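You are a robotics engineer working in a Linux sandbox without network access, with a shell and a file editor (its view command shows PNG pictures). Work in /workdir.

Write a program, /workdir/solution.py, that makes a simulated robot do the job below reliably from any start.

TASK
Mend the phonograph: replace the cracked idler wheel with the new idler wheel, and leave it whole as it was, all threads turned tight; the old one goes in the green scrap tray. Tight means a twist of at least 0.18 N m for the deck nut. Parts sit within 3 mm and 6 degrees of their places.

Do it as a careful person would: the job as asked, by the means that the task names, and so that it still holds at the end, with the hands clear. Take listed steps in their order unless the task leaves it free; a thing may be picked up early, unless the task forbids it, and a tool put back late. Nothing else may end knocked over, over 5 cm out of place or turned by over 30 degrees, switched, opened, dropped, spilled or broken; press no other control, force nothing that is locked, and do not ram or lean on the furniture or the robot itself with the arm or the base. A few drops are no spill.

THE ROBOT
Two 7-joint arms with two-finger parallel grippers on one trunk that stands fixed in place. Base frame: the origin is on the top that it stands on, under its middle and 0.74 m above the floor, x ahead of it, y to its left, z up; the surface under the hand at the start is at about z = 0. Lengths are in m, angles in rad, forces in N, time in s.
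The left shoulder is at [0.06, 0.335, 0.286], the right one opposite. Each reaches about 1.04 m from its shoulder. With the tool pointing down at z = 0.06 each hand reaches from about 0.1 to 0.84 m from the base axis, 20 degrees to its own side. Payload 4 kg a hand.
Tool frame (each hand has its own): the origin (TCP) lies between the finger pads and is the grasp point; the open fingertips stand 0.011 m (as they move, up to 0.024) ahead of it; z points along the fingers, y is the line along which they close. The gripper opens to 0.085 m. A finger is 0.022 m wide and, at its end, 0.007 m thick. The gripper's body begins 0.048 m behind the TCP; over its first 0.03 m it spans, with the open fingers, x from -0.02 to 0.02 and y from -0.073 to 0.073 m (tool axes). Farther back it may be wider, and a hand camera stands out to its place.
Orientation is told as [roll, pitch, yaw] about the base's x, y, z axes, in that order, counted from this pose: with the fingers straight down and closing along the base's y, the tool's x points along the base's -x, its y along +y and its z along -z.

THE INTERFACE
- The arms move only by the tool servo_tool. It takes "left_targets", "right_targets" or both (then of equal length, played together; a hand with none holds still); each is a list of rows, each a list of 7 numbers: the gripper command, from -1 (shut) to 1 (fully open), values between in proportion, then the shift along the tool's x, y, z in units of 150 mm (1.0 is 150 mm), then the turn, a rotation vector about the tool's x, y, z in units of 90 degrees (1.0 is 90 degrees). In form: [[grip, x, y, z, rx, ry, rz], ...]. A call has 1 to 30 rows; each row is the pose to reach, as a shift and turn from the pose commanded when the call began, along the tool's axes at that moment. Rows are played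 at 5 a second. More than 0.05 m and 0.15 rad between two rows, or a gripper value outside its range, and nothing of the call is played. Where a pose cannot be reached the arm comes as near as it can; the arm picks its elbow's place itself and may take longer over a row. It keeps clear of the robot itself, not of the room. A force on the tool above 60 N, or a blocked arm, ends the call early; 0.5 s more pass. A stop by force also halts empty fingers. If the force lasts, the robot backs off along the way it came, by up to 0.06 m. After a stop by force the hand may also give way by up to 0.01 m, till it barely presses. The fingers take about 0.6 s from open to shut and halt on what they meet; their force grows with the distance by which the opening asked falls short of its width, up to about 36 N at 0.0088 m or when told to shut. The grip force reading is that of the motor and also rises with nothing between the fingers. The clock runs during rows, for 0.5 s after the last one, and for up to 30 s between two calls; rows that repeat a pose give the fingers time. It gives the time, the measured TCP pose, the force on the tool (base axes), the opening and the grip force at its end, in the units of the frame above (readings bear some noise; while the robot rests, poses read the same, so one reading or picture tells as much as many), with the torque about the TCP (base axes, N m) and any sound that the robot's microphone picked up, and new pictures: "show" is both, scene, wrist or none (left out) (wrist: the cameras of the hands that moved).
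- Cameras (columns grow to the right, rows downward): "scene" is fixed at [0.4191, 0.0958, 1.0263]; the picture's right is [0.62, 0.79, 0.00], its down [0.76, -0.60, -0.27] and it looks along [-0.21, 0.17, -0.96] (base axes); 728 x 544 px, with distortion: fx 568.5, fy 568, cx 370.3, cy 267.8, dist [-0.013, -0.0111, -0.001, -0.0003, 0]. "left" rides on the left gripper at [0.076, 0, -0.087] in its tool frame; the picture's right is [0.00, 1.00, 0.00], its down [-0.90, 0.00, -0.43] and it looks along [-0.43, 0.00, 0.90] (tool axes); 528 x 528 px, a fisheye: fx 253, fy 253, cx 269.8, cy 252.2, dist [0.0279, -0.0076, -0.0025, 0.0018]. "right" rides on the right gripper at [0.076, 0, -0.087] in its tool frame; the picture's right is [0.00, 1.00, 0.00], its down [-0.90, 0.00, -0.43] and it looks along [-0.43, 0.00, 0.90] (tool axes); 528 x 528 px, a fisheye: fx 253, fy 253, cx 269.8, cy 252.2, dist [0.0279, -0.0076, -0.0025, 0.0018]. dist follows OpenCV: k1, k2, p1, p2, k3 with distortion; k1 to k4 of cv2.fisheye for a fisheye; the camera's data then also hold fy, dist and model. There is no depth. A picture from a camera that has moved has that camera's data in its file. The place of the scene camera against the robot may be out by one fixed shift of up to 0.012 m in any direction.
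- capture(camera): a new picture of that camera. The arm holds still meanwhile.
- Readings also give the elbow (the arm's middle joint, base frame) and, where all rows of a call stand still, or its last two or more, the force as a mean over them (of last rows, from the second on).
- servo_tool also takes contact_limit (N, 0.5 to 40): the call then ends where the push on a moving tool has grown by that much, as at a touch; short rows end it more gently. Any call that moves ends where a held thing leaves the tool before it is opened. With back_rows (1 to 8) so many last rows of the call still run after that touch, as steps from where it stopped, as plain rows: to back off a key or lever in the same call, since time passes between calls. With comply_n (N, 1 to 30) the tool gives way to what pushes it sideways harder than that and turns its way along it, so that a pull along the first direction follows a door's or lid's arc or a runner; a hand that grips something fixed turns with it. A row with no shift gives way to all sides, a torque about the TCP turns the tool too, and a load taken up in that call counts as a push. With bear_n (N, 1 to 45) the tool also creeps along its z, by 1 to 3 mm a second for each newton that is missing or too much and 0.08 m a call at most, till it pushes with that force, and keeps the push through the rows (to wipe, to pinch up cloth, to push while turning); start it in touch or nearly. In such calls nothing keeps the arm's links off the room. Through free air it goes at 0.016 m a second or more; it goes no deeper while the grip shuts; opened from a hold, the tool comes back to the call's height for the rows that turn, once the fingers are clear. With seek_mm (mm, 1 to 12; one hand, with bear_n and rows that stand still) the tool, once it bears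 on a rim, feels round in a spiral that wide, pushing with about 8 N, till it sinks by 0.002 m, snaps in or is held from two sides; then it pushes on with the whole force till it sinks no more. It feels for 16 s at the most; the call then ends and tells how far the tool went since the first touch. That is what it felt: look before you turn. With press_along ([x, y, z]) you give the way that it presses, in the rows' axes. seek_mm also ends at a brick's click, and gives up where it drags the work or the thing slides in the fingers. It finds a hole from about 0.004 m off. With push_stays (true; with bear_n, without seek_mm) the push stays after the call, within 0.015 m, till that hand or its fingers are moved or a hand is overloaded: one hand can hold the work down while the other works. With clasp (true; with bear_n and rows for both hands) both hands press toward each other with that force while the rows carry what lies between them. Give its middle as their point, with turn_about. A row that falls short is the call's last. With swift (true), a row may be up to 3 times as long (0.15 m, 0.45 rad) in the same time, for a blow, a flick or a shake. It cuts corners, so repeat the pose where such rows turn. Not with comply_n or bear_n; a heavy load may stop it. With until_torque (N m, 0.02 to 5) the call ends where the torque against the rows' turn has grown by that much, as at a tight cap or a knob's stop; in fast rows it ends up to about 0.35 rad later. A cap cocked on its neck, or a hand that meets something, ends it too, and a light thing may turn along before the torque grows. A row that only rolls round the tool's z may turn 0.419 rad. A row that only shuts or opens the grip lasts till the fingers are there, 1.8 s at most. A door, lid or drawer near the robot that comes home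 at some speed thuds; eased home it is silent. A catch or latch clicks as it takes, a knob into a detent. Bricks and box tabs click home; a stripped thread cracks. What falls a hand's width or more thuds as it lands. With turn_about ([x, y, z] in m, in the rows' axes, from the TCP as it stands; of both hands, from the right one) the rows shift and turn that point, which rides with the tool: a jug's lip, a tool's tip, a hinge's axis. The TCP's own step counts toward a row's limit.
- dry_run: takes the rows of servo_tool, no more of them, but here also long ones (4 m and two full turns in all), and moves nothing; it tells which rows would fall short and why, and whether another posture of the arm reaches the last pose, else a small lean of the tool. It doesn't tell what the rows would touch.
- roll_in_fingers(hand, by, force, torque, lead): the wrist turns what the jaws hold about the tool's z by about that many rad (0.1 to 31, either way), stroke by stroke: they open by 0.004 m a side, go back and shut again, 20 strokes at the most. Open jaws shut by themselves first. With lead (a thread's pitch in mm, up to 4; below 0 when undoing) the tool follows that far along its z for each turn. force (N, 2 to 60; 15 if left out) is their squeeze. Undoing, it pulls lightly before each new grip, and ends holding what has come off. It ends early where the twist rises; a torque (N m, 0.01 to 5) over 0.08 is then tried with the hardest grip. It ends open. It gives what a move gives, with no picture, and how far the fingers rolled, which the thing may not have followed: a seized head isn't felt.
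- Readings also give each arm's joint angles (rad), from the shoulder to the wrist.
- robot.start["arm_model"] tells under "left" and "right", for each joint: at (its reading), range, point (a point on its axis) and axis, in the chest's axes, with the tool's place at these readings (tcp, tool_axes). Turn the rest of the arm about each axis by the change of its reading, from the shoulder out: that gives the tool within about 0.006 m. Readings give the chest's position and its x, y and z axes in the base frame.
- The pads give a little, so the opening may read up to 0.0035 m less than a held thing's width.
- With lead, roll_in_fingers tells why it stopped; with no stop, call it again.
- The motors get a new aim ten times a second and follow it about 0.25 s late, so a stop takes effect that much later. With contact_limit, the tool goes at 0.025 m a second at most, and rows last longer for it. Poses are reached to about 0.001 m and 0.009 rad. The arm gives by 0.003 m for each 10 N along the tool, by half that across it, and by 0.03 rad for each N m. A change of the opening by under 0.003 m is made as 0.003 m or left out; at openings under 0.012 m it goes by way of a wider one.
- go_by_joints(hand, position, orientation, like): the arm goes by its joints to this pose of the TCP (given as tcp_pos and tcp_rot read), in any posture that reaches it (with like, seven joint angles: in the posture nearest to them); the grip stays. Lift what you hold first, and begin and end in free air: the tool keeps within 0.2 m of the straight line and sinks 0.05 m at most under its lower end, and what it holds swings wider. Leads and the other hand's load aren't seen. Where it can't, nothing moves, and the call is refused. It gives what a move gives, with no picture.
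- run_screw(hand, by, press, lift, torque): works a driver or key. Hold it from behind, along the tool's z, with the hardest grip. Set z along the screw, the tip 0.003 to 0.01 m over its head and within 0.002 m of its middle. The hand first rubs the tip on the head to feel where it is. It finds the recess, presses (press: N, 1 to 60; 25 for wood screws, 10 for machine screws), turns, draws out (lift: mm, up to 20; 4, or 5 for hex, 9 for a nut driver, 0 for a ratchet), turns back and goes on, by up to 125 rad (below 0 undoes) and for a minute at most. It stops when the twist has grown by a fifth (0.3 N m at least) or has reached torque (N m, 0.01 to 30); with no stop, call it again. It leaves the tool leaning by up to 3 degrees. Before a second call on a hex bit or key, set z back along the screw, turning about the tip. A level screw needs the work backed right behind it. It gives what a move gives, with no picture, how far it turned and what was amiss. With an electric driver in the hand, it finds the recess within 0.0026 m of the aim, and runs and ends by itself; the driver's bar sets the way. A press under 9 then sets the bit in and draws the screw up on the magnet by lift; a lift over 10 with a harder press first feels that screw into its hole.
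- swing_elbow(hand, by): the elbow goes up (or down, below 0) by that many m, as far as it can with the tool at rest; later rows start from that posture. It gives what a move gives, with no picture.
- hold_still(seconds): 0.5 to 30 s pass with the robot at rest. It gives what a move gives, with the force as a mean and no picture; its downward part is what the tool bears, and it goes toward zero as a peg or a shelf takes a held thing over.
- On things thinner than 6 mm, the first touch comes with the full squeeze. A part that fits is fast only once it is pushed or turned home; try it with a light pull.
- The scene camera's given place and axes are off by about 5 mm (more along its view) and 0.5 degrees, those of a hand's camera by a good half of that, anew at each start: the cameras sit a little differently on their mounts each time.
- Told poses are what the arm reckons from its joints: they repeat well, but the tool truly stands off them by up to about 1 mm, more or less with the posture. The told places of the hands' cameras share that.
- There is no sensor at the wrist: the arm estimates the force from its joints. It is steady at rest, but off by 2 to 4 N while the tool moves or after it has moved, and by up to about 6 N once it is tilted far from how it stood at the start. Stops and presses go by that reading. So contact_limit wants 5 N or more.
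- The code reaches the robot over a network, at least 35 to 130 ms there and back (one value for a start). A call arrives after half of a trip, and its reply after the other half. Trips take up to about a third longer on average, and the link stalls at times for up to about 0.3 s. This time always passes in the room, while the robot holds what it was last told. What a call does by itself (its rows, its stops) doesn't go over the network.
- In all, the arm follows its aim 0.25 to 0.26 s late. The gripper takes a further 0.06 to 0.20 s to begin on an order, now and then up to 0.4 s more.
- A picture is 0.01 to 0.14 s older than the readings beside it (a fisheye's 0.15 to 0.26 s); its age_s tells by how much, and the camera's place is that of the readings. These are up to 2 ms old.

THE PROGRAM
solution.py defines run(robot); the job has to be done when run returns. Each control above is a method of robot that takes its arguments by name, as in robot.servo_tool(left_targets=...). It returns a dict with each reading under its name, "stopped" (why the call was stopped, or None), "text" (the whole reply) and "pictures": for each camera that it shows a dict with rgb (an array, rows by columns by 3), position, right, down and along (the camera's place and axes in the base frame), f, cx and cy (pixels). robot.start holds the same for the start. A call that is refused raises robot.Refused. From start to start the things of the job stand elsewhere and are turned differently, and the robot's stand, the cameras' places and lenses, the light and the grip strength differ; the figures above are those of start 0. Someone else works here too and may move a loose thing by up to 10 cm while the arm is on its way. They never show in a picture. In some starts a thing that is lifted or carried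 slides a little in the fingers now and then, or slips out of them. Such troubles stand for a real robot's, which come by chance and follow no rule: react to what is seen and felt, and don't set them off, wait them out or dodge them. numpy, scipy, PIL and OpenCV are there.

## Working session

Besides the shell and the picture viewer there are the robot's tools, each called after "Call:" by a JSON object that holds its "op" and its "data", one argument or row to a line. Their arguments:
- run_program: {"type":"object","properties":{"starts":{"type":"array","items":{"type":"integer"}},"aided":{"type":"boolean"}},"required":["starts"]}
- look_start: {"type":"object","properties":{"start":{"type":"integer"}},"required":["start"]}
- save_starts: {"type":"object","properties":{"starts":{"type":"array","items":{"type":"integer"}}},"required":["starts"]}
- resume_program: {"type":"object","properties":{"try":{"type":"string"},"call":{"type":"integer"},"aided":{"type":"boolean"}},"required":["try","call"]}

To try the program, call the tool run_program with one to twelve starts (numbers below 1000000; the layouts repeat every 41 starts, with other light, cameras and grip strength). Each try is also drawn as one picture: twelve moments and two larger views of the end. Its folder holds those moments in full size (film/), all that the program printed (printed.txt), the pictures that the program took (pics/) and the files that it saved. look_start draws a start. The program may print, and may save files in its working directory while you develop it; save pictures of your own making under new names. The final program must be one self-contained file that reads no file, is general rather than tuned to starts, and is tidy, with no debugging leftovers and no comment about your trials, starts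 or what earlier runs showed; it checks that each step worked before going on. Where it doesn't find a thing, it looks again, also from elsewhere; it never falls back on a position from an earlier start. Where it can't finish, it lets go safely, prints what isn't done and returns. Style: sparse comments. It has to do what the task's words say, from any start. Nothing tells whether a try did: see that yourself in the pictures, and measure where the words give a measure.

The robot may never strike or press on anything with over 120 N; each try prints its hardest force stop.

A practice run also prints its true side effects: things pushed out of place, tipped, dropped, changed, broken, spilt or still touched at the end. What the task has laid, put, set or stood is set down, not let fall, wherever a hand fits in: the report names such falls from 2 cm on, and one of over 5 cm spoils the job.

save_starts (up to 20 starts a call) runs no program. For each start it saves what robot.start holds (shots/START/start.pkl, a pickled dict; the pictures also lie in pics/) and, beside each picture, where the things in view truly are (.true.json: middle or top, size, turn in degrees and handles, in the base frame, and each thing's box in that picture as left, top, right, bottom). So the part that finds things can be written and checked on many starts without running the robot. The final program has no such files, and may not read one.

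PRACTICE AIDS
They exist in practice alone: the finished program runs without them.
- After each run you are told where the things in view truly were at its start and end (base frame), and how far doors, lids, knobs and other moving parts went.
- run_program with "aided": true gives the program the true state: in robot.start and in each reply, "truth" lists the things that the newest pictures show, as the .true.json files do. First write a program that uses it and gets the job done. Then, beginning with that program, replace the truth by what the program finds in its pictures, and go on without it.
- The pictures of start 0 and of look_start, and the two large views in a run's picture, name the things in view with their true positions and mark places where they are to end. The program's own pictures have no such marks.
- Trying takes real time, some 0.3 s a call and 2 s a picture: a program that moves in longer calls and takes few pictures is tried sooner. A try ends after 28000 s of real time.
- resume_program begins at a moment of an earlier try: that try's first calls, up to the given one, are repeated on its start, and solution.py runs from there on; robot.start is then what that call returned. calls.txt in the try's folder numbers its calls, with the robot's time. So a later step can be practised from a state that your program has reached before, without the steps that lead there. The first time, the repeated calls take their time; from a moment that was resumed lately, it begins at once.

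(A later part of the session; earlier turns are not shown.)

```bash
cd /workdir && wc -l src/* && cat src/h_lost*
```

```text
    63 src/a_head.py
    57 src/b_arm.py
   270 src/c_vision.py
   157 src/d_things.py
   210 src/e_bench.py
   254 src/f_plan.py
   141 src/g_motion.py
    76 src/h_find.py
   234 src/h_lost.py
   584 src/i_job.py
  2046 total
# ---------------------------------------------------------------- a part that has fallen

LEVELS = (0.0, 0.004, 0.016, 0.021, 0.055, 0.059, 0.078)
STEEP_LEANS = np.radians(np.arange(-48, 69, 4))


@cache
def wires(part):
    """The lines that may show on a part: points, tangents, the normals of the two faces that meet there, and which are creases."""
    out = hoop(1.0, 0.0, 24)
    round_about, rows = np.cross(UP, out), []
    for radius, low, high in part.shape.drums:
        rows += [(radius * out + z * UP, round_about, out, way * UP, 1) for z, way in ((low, -1), (high, 1))]
        for z in np.linspace(low, high, 2 + int(np.clip(4 * (high - low) / radius, 1, 4)))[1:-1]:
            rows.append((radius * out + z * UP, UP, out @ turn(2, np.pi / 24), out @ turn(2, -np.pi / 24), 0))
    for radius, z, way in part.shape.marks:
        rows.append((radius * out[::2] + z * UP, round_about[::2], way * UP, way * UP, 1))
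    if part.is_plate:
        for z, way in ((0.0, -1), (part.slab, 1)):
            rim = frame(*part.half, z, 24)
            out = np.sign(rim) * (abs(rim) == [*part.half, 1])
            rows.append((rim, np.cross(UP, out), out, way * UP, 0))
    return np.concatenate([np.broadcast_arrays(*row) for row in rows], 1)


def hidden(view, points, solids):
    rays = view.camera()[0] - points
    rays /= np.linalg.norm(rays, axis=-1, keepdims=True)
    return (gaps(points + np.multiply.outer([0.008, 0.017, 0.028, 0.04, 0.052], rays), solids) < -0.001).any(0)


def showing(part, eye):
    """The points and tangents of those lines that show from this eye, all in the part's frame."""
    points, tangents, *normals, crease = wires(part)
    rays = (eye - points) / np.linalg.norm(eye - points, axis=1, keepdims=True)
    along, first, second = (np.sum(rays * vectors, 1) for vectors in (tangents, *normals))
    keep = ((first * second < 0) | (crease[:, 0] > 0) & (second > 0.25)) & (abs(along) < 0.9)
    x, y, z = np.moveaxis(points[keep] + np.multiply.outer([0.002, 0.005, 0.009, 0.014, 0.02], rays[keep]), -1, 0)
    clear = ~np.any([(np.hypot(x, y) < 0.97 * radius) & (z > low) & (z < high) for radius, low, high in part.shape.drums], (0, 1))
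    return points[keep][clear], tangents[keep][clear]


def agreement(part, views, screens, feet, rots, slack):
    """For some like poses: how many of the part's lines the pictures show beyond chance, and which share of them."""
    found = []
    for view in views:
        points, tangents = showing(part, (view.camera()[0] - feet[0]) @ rots[0])
        pixels = view.project(feet[:, None] + points @ np.swapaxes(rots, 1, 2))
        along = view.project(feet[0] + (points + 1e-4 * tangents) @ rots[0].T) - pixels[0]
        found.append(view.edge_at(pixels, along[:, ::-1] * [-1, 1], slack))
        if screens:
            found[-1][:, hidden(view, feet[0] + points @ rots[0].T, screens)] = np.nan
    found = np.hstack(found)
    seen = np.maximum(np.isfinite(found).sum(1), 0.5 * found.shape[1])
    return np.nansum(found - 0.35, 1) / len(views), np.nansum(found, 1) / seen


def suspects(part, views, solids, around, reach):
    """The places where the pictures agree on something round of the part's size and colour, best first."""
    radius = part.shape.landmark[0]
    axis = np.arange(-reach, reach, 0.003)
    places = lattice(around[0] + axis, around[1] + axis, np.arange(0.004, 0.135, 0.003))
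    toned, count = 0, 0
    for view in views:
        pixels = view.project(places)
        seen, tone = view.sees(pixels), view.tone(part.shape.tone).astype(np.float32)
        toned, count = toned + seen * view.read(cv2.dilate(tone, np.ones((2 * int(700 * radius) + 1,) * 2)), pixels), count + seen
    places = places[toned > 0.35 * np.maximum(count, 2)]
    gap = np.minimum(gaps(places, solids), places[:, 2])
    places, rims = places[(gap > 0.003) & (gap < part.height + part.size / 2 + 0.008)], []
    for view in views:
        size = radius * view.lens["f"] / np.linalg.norm(places - view.camera()[0], axis=1)
        rim = view.project(places)[:, None] + np.multiply.outer(size, COMPASS)
        rims.append(view.edge_at(rim, COMPASS, 2 * int(np.clip(radius * 200, 1, 3)) + 1))
    rims = np.hstack(rims)
    score = np.nansum(rims, 1) / np.maximum(np.isfinite(rims).sum(1), 2 * len(COMPASS))
    while score.any():
        best = places[np.argmax(score)]
        yield best
        score[np.linalg.norm((places - best) * [1, 1, 0.5], axis=1) < max(radius, 0.008)] = 0


def attitudes(part, tilt):
    """Ways in which the part may lie at this tilt."""
    count = max(round(2 * np.pi * np.sin(tilt) / (0.22 if part.is_large else 0.5)), 1)
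    yaws = np.arange(24) * np.pi / 24 if part.is_plate else [0.0]
    return [Rotation.from_rotvec(tilt * way).as_matrix() @ turn(2, yaw) for way in hoop(1.0, 0.0, count) for yaw in yaws]


def home_in(part, views, screens, foot, rot, resting):
    """Tries ever closer poses round the best so far; a resting part keeps its tilt. Gives their agreement and the pose."""
    random, spread = np.random.default_rng(0), 0.005 if part.is_large else 0.002
    tip, pivot = 0.0 if resting else min(2 * spread / part.size, 0.2), part.shape.landmark[1] * UP
    spin = 0.05 if part.is_plate else 0.2 * np.hypot(*rot[:2, 2])
    steps = random.standard_normal((160, 6)) * [spread, spread, 2 * spread, tip, tip, spin]
    for slack in (15, 9, 9, 5, 5, 3, 3, 1, 1, 1)[0 if part.is_large else 3:]:
        steps[0] = 0
        rots = Rotation.from_rotvec(steps[:, 3:]).as_matrix() @ rot
        scores, _ = agreement(part, views, screens, foot + steps[:, :3] + (rot - rots) @ pivot, rots, slack)
        best = steps[np.argsort(-scores)[:16]]
        turned = Rotation.from_rotvec(best[:, 3:].mean(0)).as_matrix() @ rot
        foot, rot = foot + best[:, :3].mean(0) + (rot - turned) @ pivot, turned
        steps = random.standard_normal((160, 16)) @ (best - best.mean(0)) * 0.3
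    score, share = agreement(part, views, screens, foot[None], rot[None], 1)
    return score[0], share[0], foot, rot


def best_first(guesses):
    return sorted(guesses, key=lambda guess: -guess[0])


def locate(bench, part, views, around, reach):
    """Guesses at how the part lies, each at another place and the best first: score, foot and axes."""
    shape, solids = part.shape, bench.solids(without=[part])
    screens = [solid for solid in solids if max(solid[2][:2]) + solid[3] > 0.04]
    marked = list(islice(suspects(part, views, solids, around, reach), 3 if part.is_plate else 10))
    nearby = lattice(*[[0] if part.is_plate else [0, -0.0025, 0.0025]] * 2, [0, -0.005, 0.005, -0.01, 0.01])
    propped = (0.2, 0.4, 0.6) if part.is_large else [tilt for tilt in (0.5, 1.0, 2.1, 2.6) if tilt < shape.rests[-1]]
    guesses = []
    for tilt in (*shape.rests, *propped):
        resting, starts = tilt in shape.rests, []
        for place in marked:
            tried = []
            for rot in attitudes(part, tilt):
                feet = place + nearby - shape.landmark[1] * rot[:, 2]
                scores, _ = agreement(part, views, [], feet, rot[None], 15 if part.is_large else 5)
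                tried.append((scores.max(), feet[np.argmax(scores)], rot))
            starts += best_first(tried)[:3 if resting else 1]
        for _, foot, rot in best_first(starts)[:9 if resting else 3]:
            score, share, foot, rot = home_in(part, views, screens, foot, rot, resting)
            body = foot + wires(part)[0] @ rot.T
            core = foot + (wires(part)[0] * [0.8, 0.8, 0.4] + 0.3 * part.height * UP) @ rot.T
            gap = min(gaps(body, solids).min(), body[:, 2].min())
            score *= (1.0 if resting else 0.8) * ramp(share, 0.36, 0.46) * ramp(np.mean(gaps(core, solids) < 0), 0.5, 0.15)
            guesses.append((score * np.interp(abs(gap), [0.0015, 0.005, 0.018], [1, 0.55, 0]), foot, rot))
    DBG["guesses"], DBG["sus"] = best_first(guesses), marked
    apart = []
    for guess in best_first(guesses):
        if all(np.linalg.norm(guess[1] - other[1]) > 0.03 for other in apart):
            apart.append(guess)
    return apart


def on_pin(bench, part, views):
    """Whether the pictures show that the part has fallen back onto its pin."""
    seat = bench.seat_of(part) + [0, 0, THREAD * (part.fastening == "thread"), 0]
    fits = [fit_part(part, view, seat, 0.003) for view in views]
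    return sum(support > 0.55 and np.linalg.norm((pose - seat)[:2]) < 0.002 for pose, support in fits) >= 2


def lay(bench, part, foot, rot):
    """Notes where the lost part has been found, at the exact height of what it lies on if that is known."""
    if rot[:2, 0] @ turn(2, part.lost[3])[:2, 0] < 0:
        rot = rot @ turn(2, np.pi)
    upright = rot[2, 2] > 0.9995
    low = foot[2] + (0.0 if upright else np.min(wires(part)[0] @ rot[2]))
    below = (foot + part.height / 2 * rot[:, 2]) * [1, 1, 0]
    levels = [level for level in LEVELS if abs(level - low) < 0.004 and free_places(bench, part, level)(below, 0)]
    if levels:
        foot = foot + (levels[-1] - low) * UP
    if levels and upright:
        part.pose = np.array([*foot, np.arctan2(rot[1, 0], rot[0, 0]) if part.is_plate else part.lost[3]])
    else:
        part.lie = foot, rot


def pinches(foot, axis, radius, low, high):
    """Poses of the tool whose fingers close across a drum with this axis, with their costs, and their fingertips' corners."""
    yaws = np.arctan2(axis[1], axis[0]) + np.arange(0, 2 * np.pi, np.pi / 8 if abs(axis[2]) > 0.997 else np.pi)
    yaw, lean, aside, depth = lattice(yaws, STEEP_LEANS, [-0.009, -0.005, 0, 0.005, 0.009], [-0.001, 0.002, 0.005, 0.008]).T
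    rot, tip = tool_axes(yaw, lean), fingertip(2 * radius)
    pos = foot + (low + high) / 2 * axis - aside[:, None] * rot[..., 0] - (tip - depth)[:, None] * rot[..., 2]
    x, _, z = np.moveaxis((foot + np.linspace(low + 0.001, high - 0.001, 5)[:, None] * axis - pos[:, None]) @ rot, -1, 0)
    bite = np.minimum(0.011 - abs(x), tip - z)
    cost = np.where(bite.max(1) > 0.0025, 3 * ramp(bite, 0.005, 0).mean(1) + 2 * ramp(bite.max(1), 0.006, 0.0025) + lean**2, np.inf)
    return pos, rot, cost, np.array([[-0.011, 0, tip], [0.011, 0, tip]])


def releases(shape, tilt, axes, loads, tips):
    """For some grips: what it costs to let go at each lean, best so that the part ends upright or nearer to that."""
    up = tool_axes(0.0, STEEP_LEANS)[:, 2].T
    left = abs(wrap(np.arctan2(axes[:, :1], -axes[:, 2:]) - STEEP_LEANS))
    cost = np.where(left < shape.topple + 0.036, 1.5 * left / (shape.topple + 0.036), np.inf)
    for rest in shape.rests[1:]:
        cost = np.minimum(cost, np.where(abs(left - rest) < 0.15, (5 if rest < tilt - 0.4 else 10) + 5 * abs(left - rest), 14))
    fall = (loads @ up).min(1) - (tips @ up).min(0)
    return np.where(fall < 0.012, cost + ramp(fall, 0, 0.008) + STEEP_LEANS**2, np.inf)


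def rescue_grips(bench, part, foot, rot, active):
    """Yields the best grips on a fallen part: cost, hand, its copy for that grip, the tool's pose, and the lean to let go at."""
    body = foot + wires(part)[0][::3] @ rot.T
    level = body[:, 2].min()
    for drum in (drum for drum in part.shape.drums if 2 * drum[0] < FULL_OPENING):
        pos, tool, cost, tips = pinches(foot, rot[:, 2], *drum)
        keep = np.isfinite(cost) & (pos[:, 2] + (tool[:, 2] @ tips.T).min(1) > level + 0.001)
        pos, tool, cost = pos[keep], tool[keep], cost[keep]
        endings = releases(part.shape, np.arccos(np.clip(rot[2, 2], -1, 1)), rot[:, 2] @ tool, (body - pos[:, None]) @ tool, tips)
        cost = cost + endings.min(1, initial=np.inf)
        for hand, slack in product(HANDS, (0.014, 0.007)):
            held = replace(part, width=2 * drum[0], slack=slack)
            solids = bench.solids(hand, [part]) + fallen_solids(part, foot, rot)
            posture, pads, _ = clearance(hand, pos, tool, held.width + 0.002, solids)
            able = np.flatnonzero(np.isfinite(cost + posture) & (pads > 0))
            total = cost[able] + lift_cost(hand, held, pos[able], tool[able], level, solids) + 150 * (0.014 - slack)
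            seen = set()
            for i, value in sorted(zip(able, total + 0.7 * (hand != active)), key=lambda grip: grip[1]):
                if np.isfinite(value) and tool[i].tobytes() not in seen:
                    seen.add(tool[i].tobytes())
                    yield value, hand, held, (pos[i], tool[i]), STEEP_LEANS[np.argmin(endings[i])]


def plan_rescue(bench, part, active):
    """Plans to pick up a part that lies askew or hemmed in, and to stand it on a free place."""
    foot, rot = part.lie or (part.pose[:3], turn(2, part.pose[3]))
    grips = sorted(rescue_grips(bench, part, foot, rot, active), key=lambda grip: grip[0])
    for margin, (_, hand, held, (pos, tool), lean) in product((0.025, 0.012), grips[:8] + grips[8:80:6]):
        ending = tool_axes(0.0, lean)
        load = (foot + wires(part)[0][::3] @ rot.T - pos) @ tool
        tip = ending[2] @ [-0.011 * np.sign(lean), 0, fingertip(held.width)]
        base = min(np.min(load @ ending[2]), tip)
        held = replace(held, hold=max(tip - base, 0.001))
        heading = ending @ tool.T @ rot
        grip_turn = -np.arctan2(heading[1, 0], heading[0, 0])
        taker = (hand, stance(tool)[1]) if heading[2, 2] < 0.5 else None
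        berth = find_berth(bench, held, hand, lean, grip_turn, twist_for(hand, pos, stance(tool)[0]), taker, margin)
        if berth is not None and has_way(hand, held, (pos, tool), grasp_pose(held, berth, berth[3] + grip_turn, lean),
                                         bench.solids(hand, [part]), load):
            resting = np.r_[ending[:2] @ load.mean(0), base] @ ending
            return Plan(hand, lean, grip_turn, berth, "table", pinch=(held, (pos, tool), resting, load))
    return None


DBG = {}
```

```bash
cd /workdir && cat src/i_job* | head -420
```

```text
# ---------------------------------------------------------------- the job

STRIP_ORDER = ("spindle cap", "adaptor ring", "platter", "rear nut", "front nut", "deck plate", "keeper cap")
TOUCH, HOLD_DOWN, HARDEST_PULL, HARDEST_PUSH = 8.0, 25.0, 40.0, 46.0
PROBES = np.vstack([np.zeros((2, 3)), hoop(0.002, 0.0, 4)])
SLANTS = [(0.0, 0.11), (0.0, -0.11), (1.5, -0.11), (1.5, 0.11)]
DECK_TURNS = np.radians([0.8, -0.8, 1.6, -1.6, 2.4, -2.4])


class Job:
    def __init__(self, robot):
        self.robot = robot
        self.bench = Bench()
        self.arms = {hand: Arm(robot, hand) for hand in HANDS}
        self.arm = None
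        self.held = self.foot = self.load = self.origin = self.heading = None

    # -- getting about

    def use(self, hand):
        arm, other = self.arms[hand], self.arms[OTHER[hand]]
        if not other.folded:
            self.arm = other
            self.go(other.ready, FULL_OPENING)
            other.fold()
        if arm.folded:
            arm.unfold()
        self.arm = arm

    def go(self, pose, opening=None):
        if not self.gets_to(pose, opening):
            raise Mishap(f"the {self.arm.hand} hand finds no way")

    def gets_to(self, pose, opening):
        """Travels clear of everything, with what the hand holds."""
        arm, part, load = self.arm, self.held, self.load
        self.heading = arm.hand, *pose
        if part is None:
            arm.raise_elbow()
            arm.opening, load = opening, None
        arrived = arm.travel(pose, part.width if part else opening, self.bench.solids(arm.hand, [part]), load)
        self.check_grip()
        return arrived

    def foot_now(self):
        return self.arm.pose[0] + self.arm.pose[1] @ self.foot

    def is_holding(self):
        return self.held is not None and abs(self.arm.width - self.held.width) < 0.004

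    def check_grip(self):
        if self.held is not None and not self.is_holding():
            raise Mishap(f"the {self.held.name} is no longer in the hand")

    # -- looking

    def without_arms(self, views):
        for view, arm in product(views, self.arms.values()):
            view.hide_arm(arm.hand, arm.joints)
        return views

    def survey(self):
        """Raises both hands and finds the case, the leaflet, the tray and the new wheel from above."""
        bench, wheel, first = self.bench, self.bench.parts["new wheel"], self.robot.start["pictures"]
        wide = self.without_arms([View(first["scene"]), *(arm.look(first[hand]) for hand, arm in self.arms.items())])
        for arm in self.arms.values():
            azimuth, radius = bearing(arm.hand, arm.aim[0])
            inward = max(radius - 0.5, 0) * np.array([np.cos(azimuth), np.sin(azimuth), 0])
            arm.shift((0.42 - arm.aim[0][2]) * UP - inward)
        self.unfold_both()
        wide += self.without_arms([View(self.robot.capture(camera="scene")["pictures"]["scene"])])
        views = self.without_arms([arm.look() for arm in self.arms.values()])
        lookouts = product((0.38, 0.26), ([0.45, 0.0, 0], [0.25, 0.0, 0], [0.45, 0.45, 0], [0.15, 0.6, 0]), HANDS)
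        while True:
            if bench.case is None:
                bench.case = best_sweep(views, CASE_PATTERN, (0.35, 0), 0.6, 0.006, ALL_YAWS, 0.75)
            if bench.tray is None:
                bench.tray = find_tray(views, (0.3, 0), 0.7)
            if bench.case is not None:
                bench.leaflet = find_leaflet(bench, wide + views)
                wheel.pose = best_sweep(views, wheel.pattern, bench.case, 0.55, 0.002, (0.0,), 0.55, free_places(bench, wheel, 0.0))
            if all(pose is not None for pose in (bench.case, bench.tray, wheel.pose)):
                return wide + views
            height, spot, hand = next(lookouts, (None, None, None))
            if hand is None:
                raise Trouble("the phonograph, the tray or the new wheel is not to be seen")
            self.use(hand)
            views += self.views_of(np.multiply(spot, [1, self.arm.side, 1]), [(height, 0.0)])

    def unfold_both(self):
        waiting = sorted(self.arms.values(), key=lambda arm: arm.side * arm.pose[0][1])
        for _ in range(5):
            arm = waiting.pop(0)
            try:
                arm.unfold()
            except Mishap:
                waiting.append(arm)
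            if not waiting:
                return
        raise Trouble("the arms cannot be raised")

    def views_of(self, spot, stands):
        """Yields a picture of the spot for each stand of the hand that can be reached."""
        for stand in stands:
            pose = vantage(self.bench, self.arm.hand, spot, *stand)
            if pose is not None and self.gets_to(pose, FULL_OPENING):
                yield from self.without_arms([self.arm.look()])

    def calibrate(self, hand):
        """Finds how the hand's camera sits on its mount from pictures of the case taken all round."""
        bench = self.bench
        self.use(hand)
        way = np.sign(twist_for(hand, self.arm.aim[0], stance(self.arm.aim[1])[0]))
        views = []
        for aside, height, twist in ((0.07, 0.28, 1.7), (0, 0.16, 1.7), (-0.07, 0.2, 0.0), (0, 0.15, 0.0), (0, 0.16, -1.7)):
            views += self.views_of(carry(bench.case, [0.01 + aside, 0, 0]), [(height, way * twist)])
        edges = bench.case_edges()
        for view in views:
            start = snap(view, edges, bench.case, 0.021, 0.0015, np.radians(np.arange(-4, 5)))
            pose, mount, support = refine(views, edges, start, [0.01, 0.01, 0, 0.05], [0.003] * 3 + [0.006] * 3, (10, 7, 4, 2, 1.5))
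            if support > 0.6:
                bench.case, self.arm.mount = pose, mount
                for fitted in views:
                    fitted.mount = mount
                return views
        raise Trouble(f"the {hand} camera does not show the phonograph clearly")

    def prepare(self):
        bench = self.bench
        views = self.survey()
        for hand in sorted(HANDS, key=lambda hand: -abs(bearing(hand, bench.case)[1] - 0.45)):
            views += self.calibrate(hand)
        bench.chart(views)
        for name in ("deck plate", "platter"):
            part = bench.parts[name]
            above = [other for other in bench.parts.values() if other.seat[2] > part.seat[2]]
            plan = choose(bench, part, "table", self.arm.hand, above)
            if plan is None:
                raise Trouble(f"there is no place for the {name}")
            part.berth = plan.target

    def sight_case(self, view):
        """Updates the case's pose from this picture, or from others if it is not where it was."""
        bench = self.bench
        pose = fit_case(bench, view, bench.case)
        if pose is not None:
            bench.case = pose
            return
        for view in self.views_of(bench.case, [(0.3, 0.0), (0.3, 1.5), (0.3, -1.5)]):
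            for guess in (bench.case, best_sweep([view], CASE_PATTERN, bench.case, 0.2, 0.004, ALL_YAWS, 0.6)):
                pose = None if guess is None else fit_case(bench, view, guess)
                if pose is not None:
                    bench.case = pose
                    raise Mishap("the phonograph had to be sought")
        raise Trouble("the phonograph is not to be seen")

    def sight_tray(self, view):
        bench = self.bench
        pose = find_tray([view], bench.tray, 0.13)
        if pose is not None:
            bench.tray = pose
            return
        for view in self.views_of(bench.tray, [(0.3, 0.0), (0.3, 1.5), (0.3, -1.5)]):
            pose = find_tray([view], bench.tray, 0.3)
            if pose is not None:
                bench.tray = pose
                raise Mishap("the tray had to be sought")
        raise Trouble("the tray is not to be seen")

    def sight_part(self, part):
        """Updates the part's pose from a picture; it must still be near enough for the plan."""
        bench, view = self.bench, self.arm.look()
        expected = bench.pose_of(part)
        if part.seated:
            self.sight_case(view)
            if part.screwed_on:
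                pose, support = fit_part(part, view, bench.pose_of(part), 0.002)
                if support > 0.5:
                    bench.case[:2] += (pose - bench.pose_of(part))[:2]
        else:
            pose, support = fit_part(part, view, expected)
            part.pose = pose if support > 0.6 else seek_part(bench, part, view, expected, 0.15)
            if part.pose is None:
                part.lost = expected
                raise Mishap(f"the {part.name} is gone from its place")
        change = bench.pose_of(part) - expected
        if np.linalg.norm(change[:3]) > 0.012 or abs(wrap(change[3])) > 0.15:
            raise Mishap(f"the {part.name} is not where it was")

    def search(self, part):
        """Looks for a lost part round its last known place and then farther off, and closely at whatever seems to be it."""
        part.seated, part.pose, part.lie, part.undone = False, None, None, 0.0
        for offset in (np.zeros(3), *hoop(0.24, 0.0, 6)):
            hints, finds = self.look_round(part, part.lost[:3] + offset, 0.19, 0.2), []
            for score, foot, _ in hints[:3]:
                if score > max(hints[0][0] / 2, 1.0) and not part.seated:
                    finds += self.look_round(part, foot, max(foot[2] + 0.07 + part.size, 0.11), 0.04)
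            score, *lie = max(finds, key=lambda find: find[0], default=(0.0,))
            if not part.seated and score > 5:
                lay(self.bench, part, *lie)
            if part.seated or score > 5:
                part.lost = None
                return
        raise Trouble(f"the {part.name} is not to be seen")

    def look_round(self, part, spot, height, reach):
        """Guesses at how the part lies, from four sides of the spot; notes it if the part is on its pin."""
        self.use(min(HANDS, key=lambda hand: abs(bearing(hand, spot)[1] - 0.45) + 0.15 * (hand != self.arm.hand)))
        views = list(self.views_of(spot, [(height, *slant) for slant in SLANTS]))
        if on_pin(self.bench, part, views):
            part.seated, part.undone = True, THREAD * (part.fastening == "thread")
        return locate(self.bench, part, views, spot, reach) if len(views) > 1 and not part.seated else []

    # -- handling

    def sink(self, part, pos, rot, above, tolerance):
        """Sinks the open fingers round the part."""
        arm = self.arm
        arm.settle(pos + above * UP, rot)
        arm.shift(-above * UP, 0.004, contact_limit=TOUCH)
        if arm.pose[0][2] > pos[2] + tolerance:
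            raise Mishap(f"the fingers meet something at the {part.name}")

    def take(self, part, plan):
        arm, bench = self.arm, self.bench
        strokes = stroke_range(bench, arm.hand, part, plan.lean)[:2] if part.screwed_on else None

        def yaw():
            return strokes[0] if strokes else bench.pose_of(part)[3] + plan.turn

        pos, rot = grasp_pose(part, bench.pose_of(part), yaw(), plan.lean)
        self.go((pos + LOOK_HEIGHT * UP, rot), part.opening)
        self.sight_part(part)
        pose = bench.pose_of(part)
        self.origin = part.lost = None if part.seated else pose
        self.sink(part, *grasp_pose(part, pose, yaw(), plan.lean), part.height - part.hold + 0.004, 0.002)
        self.foot = (pose[:3] - arm.pose[0]) @ arm.pose[1] * [1, 0, 1]
        if strokes:
            self.unscrew(part, plan.lean, strokes[1] - strokes[0])
        else:
            with self.case_held_down(plan.brace) if plan.brace else nullcontext():
                self.lift(part, part.entry * part.seated + 0.006)
        part.pose = np.array([*self.foot_now(), stance(arm.pose[1])[0] - plan.turn])
        part.seated, part.lost, part.berth, part.lifts_case, self.held = False, None, None, False, part
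        self.load = (carry(part.pose, part.outline()) - arm.pose[0]) @ arm.pose[1]
        self.check_grip()

    @contextmanager
    def case_held_down(self, brace):
        """Has the other hand bear on the phonograph meanwhile."""
        arm, helper = self.arm, self.arms[OTHER[self.arm.hand]]
        solids = self.bench.solids(helper.hand) + arm_solids(arm.hand, arm.joints, arm.width)
        hover = brace[0] + BRACE_RUN * brace[1][:, 2], brace[1]
        helper.unfold()
        helper.opening, way_back = 0.0, []
        try:
            if not helper.travel(brace, 0.0, solids):
                raise Mishap("the other hand does not get to the phonograph")
            way_back = [hover, brace]
            if not helper.play(line(helper.aim, hover, 0.005), contact_limit=12):
                raise Mishap("the other hand meets something")
            helper.shift(-0.016 * UP, 0.002, contact_limit=TOUCH)
            if not any(push > HOLD_DOWN for push in helper.build_up(-0.003, 12)):
                raise Mishap("the other hand does not bear on the phonograph")
            yield
        finally:
            for pose in way_back:
                helper.play(line(helper.aim, pose, 0.008))
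            if not helper.travel(helper.ready, 0.0, solids):
                raise Trouble("the other hand finds no way back")
            helper.fold()

    def lift(self, part, height):
        arm = self.arm
        arm.grip(0.0)
        if abs(arm.width - part.width) > 0.004:
            part.lost = self.bench.pose_of(part)
            raise Mishap(f"the fingers missed the {part.name}")
        start = arm.aim
        if part.seated and part.fastening == "snap":
            free = self.pull_off(part)
        else:
            free = arm.shift(height * UP, 0.005, contact_limit=14) or arm.width < part.width - 0.004
        if not free:
            if arm.width > part.width - 0.004:
                arm.play(line(arm.aim, start, 0.003), contact_limit=30)
            raise Mishap(f"the {part.name} does not come off")

    def pull_off(self, part):
        """Pulls ever harder and tells whether the part came free; notes it if the case rises with it."""
        arm = self.arm
        arm.sounds.clear()
        level = arm.pose[0][2]
        for push in arm.build_up(0.002, 11):
            risen = arm.pose[0][2] > level + 0.0015
            if risen or push < -HARDEST_PULL:
                break
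        free = arm.heard("pop") or risen and push > -7 and arm.width > part.width - 0.004
        part.lifts_case |= risen and not free
        return free

    def unscrew(self, nut, lean, stroke):
        arm = self.arm
        lead = PITCH * stroke / (2 * np.pi)
        for _ in range(int((THREAD + 3 * PITCH) / lead)):
            arm.opening = 0.0
            turned = arm.twirl(self.foot, lean, -stroke, -lead)
            if not turned or abs(arm.width - nut.width) > 0.003:
                raise Mishap(f"the {nut.name} does not turn")
            nut.undone += lead
            if nut.undone > THREAD + 0.4 * PITCH:
                start = arm.aim
                if arm.shift(0.004 * UP, 0.001, contact_limit=7) and arm.shift(0.008 * UP, 0.003, contact_limit=TOUCH):
                    nut.undone = 0.0
                    return
                if abs(arm.width - nut.width) > 0.004:
                    return
                arm.settle(*start)
                nut.undone -= PITCH
            arm.opening = nut.width + 0.009
            arm.twirl(self.foot, lean, stroke)
        raise Mishap(f"the {nut.name} does not come off")

    def over(self, pose, height, plan):
        """The tool's pose at which the held part stands this high above that pose."""
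        rot = tool_axes(pose[3] + plan.turn, plan.lean)
        return pose[:3] + height * UP - rot @ self.foot, rot

    def let_go(self):
        arm, part = self.arm, self.held
        self.held = None
        arm.grip(part.opening)
        arm.shift((part.height + 0.008) * UP, 0.012)

    def set_down(self, part, plan):
        arm = self.arm
        if plan.goal == "tray":
            self.go(self.over(plan.target, 0.09, plan))
            view = arm.look()
            view.hide(arm.pose[0] + self.load @ arm.pose[1].T)
            self.sight_tray(view)
            plan.target[:2] = self.bench.tray[:2]
        self.go(self.over(plan.target, 0.014, plan))
        arm.shift(-0.026 * UP, 0.0022, contact_limit=6)
        self.check_grip()
        foot = self.foot_now()
        if abs(foot[2] - plan.target[2]) > 0.009:
            if plan.goal == "table":
                self.bench.bins.append(post(ORIGIN, foot[:2], 0.02, 0.003))
            raise Mishap(f"the {part.name} does not stand on the {plan.goal}")
        part.pose = np.array([*foot[:2], *plan.target[2:]])
        self.let_go()
        if plan.goal == "tray":
            self.check_tray(part)

    def check_tray(self, part):
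        self.arm.shift(0.03 * UP)
        self.sight_tray(self.arm.look())
        self.sight_part(part)
        if np.linalg.norm((part.pose - self.bench.tray)[:2]) > 0.03:
            raise Mishap(f"the {part.name} lies beside the tray")

    def sight_grip(self, part, view, plan):
        """Finds how the part sits in the fingers, and blanks it out of the picture."""
        arm = self.arm
        expected = np.array([*self.foot_now(), stance(arm.pose[1])[0] - plan.turn])
        pose, support = fit_held(part, view, expected)
        view.hide(carry(expected, np.vstack([part.outline() - 0.005 * UP, part.outline() + part.height * UP])))
        if support < 0.5:
            return
        change = pose - expected
        if np.linalg.norm(change[:2]) > 0.003:
            raise Mishap(f"the {part.name} has shifted in the fingers")
        if change[2] < -0.0027:
            self.foot = self.foot + change[2] * arm.pose[1][2]
            self.load = self.load + change[2] * arm.pose[1][2]
        if part.is_plate:
            plan.turn -= change[3]

    def fit(self, part, plan):
        arm, bench = self.arm, self.bench
        strokes = stroke_range(bench, arm.hand, part, plan.lean)[:2] if part.fastening == "thread" else None
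        spin = 0.0 if part.is_plate else (strokes[1] - plan.turn if strokes else plan.target[3]) - bench.case[3]
        for probe in PROBES:
            self.go(self.over(bench.seat_of(part) + [0, 0, 0, spin], max(LOOK_HEIGHT, part.entry + 0.016), plan))
            view = arm.look()
            self.sight_grip(part, view, plan)
            if not part.is_large:
                self.sight_case(view)
            arm.sounds.clear()
            if self.thread_on(part, bench.seat_of(part) + [*probe, spin], plan):
                break
        else:
            raise Mishap(f"the {part.name} does not go onto its pin")
        part.seated = True
        if strokes:
            part.undone, self.held = THREAD, None
            self.screw_down(part, plan.lean, *strokes)
            self.held = part
        foot = self.foot_now()
        self.let_go()
        if part.fastening == "snap" and not arm.heard("snap"):
            self.press_home(part, foot, plan.lean)

    def thread_on(self, part, seat, plan):
        """Lowers the part over its pin, feeling round for the way in if it lands on top, and tells whether it went down."""
        arm = self.arm
        rest = {"none": 0.0, "snap": 0.001, "thread": THREAD}[part.fastening]
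        down = rest + min(0.004, (part.entry - rest) / 2)

        def height():
            self.check_grip()
            return self.foot_now()[2] - seat[2]

        def lower():
            arm.shift((rest - 0.006 - height()) * UP, 0.002, contact_limit=TOUCH)

        arm.settle(*self.over(seat, part.entry + 0.005, plan))
        lower()
        if height() > max(down, part.entry - 0.003):
```

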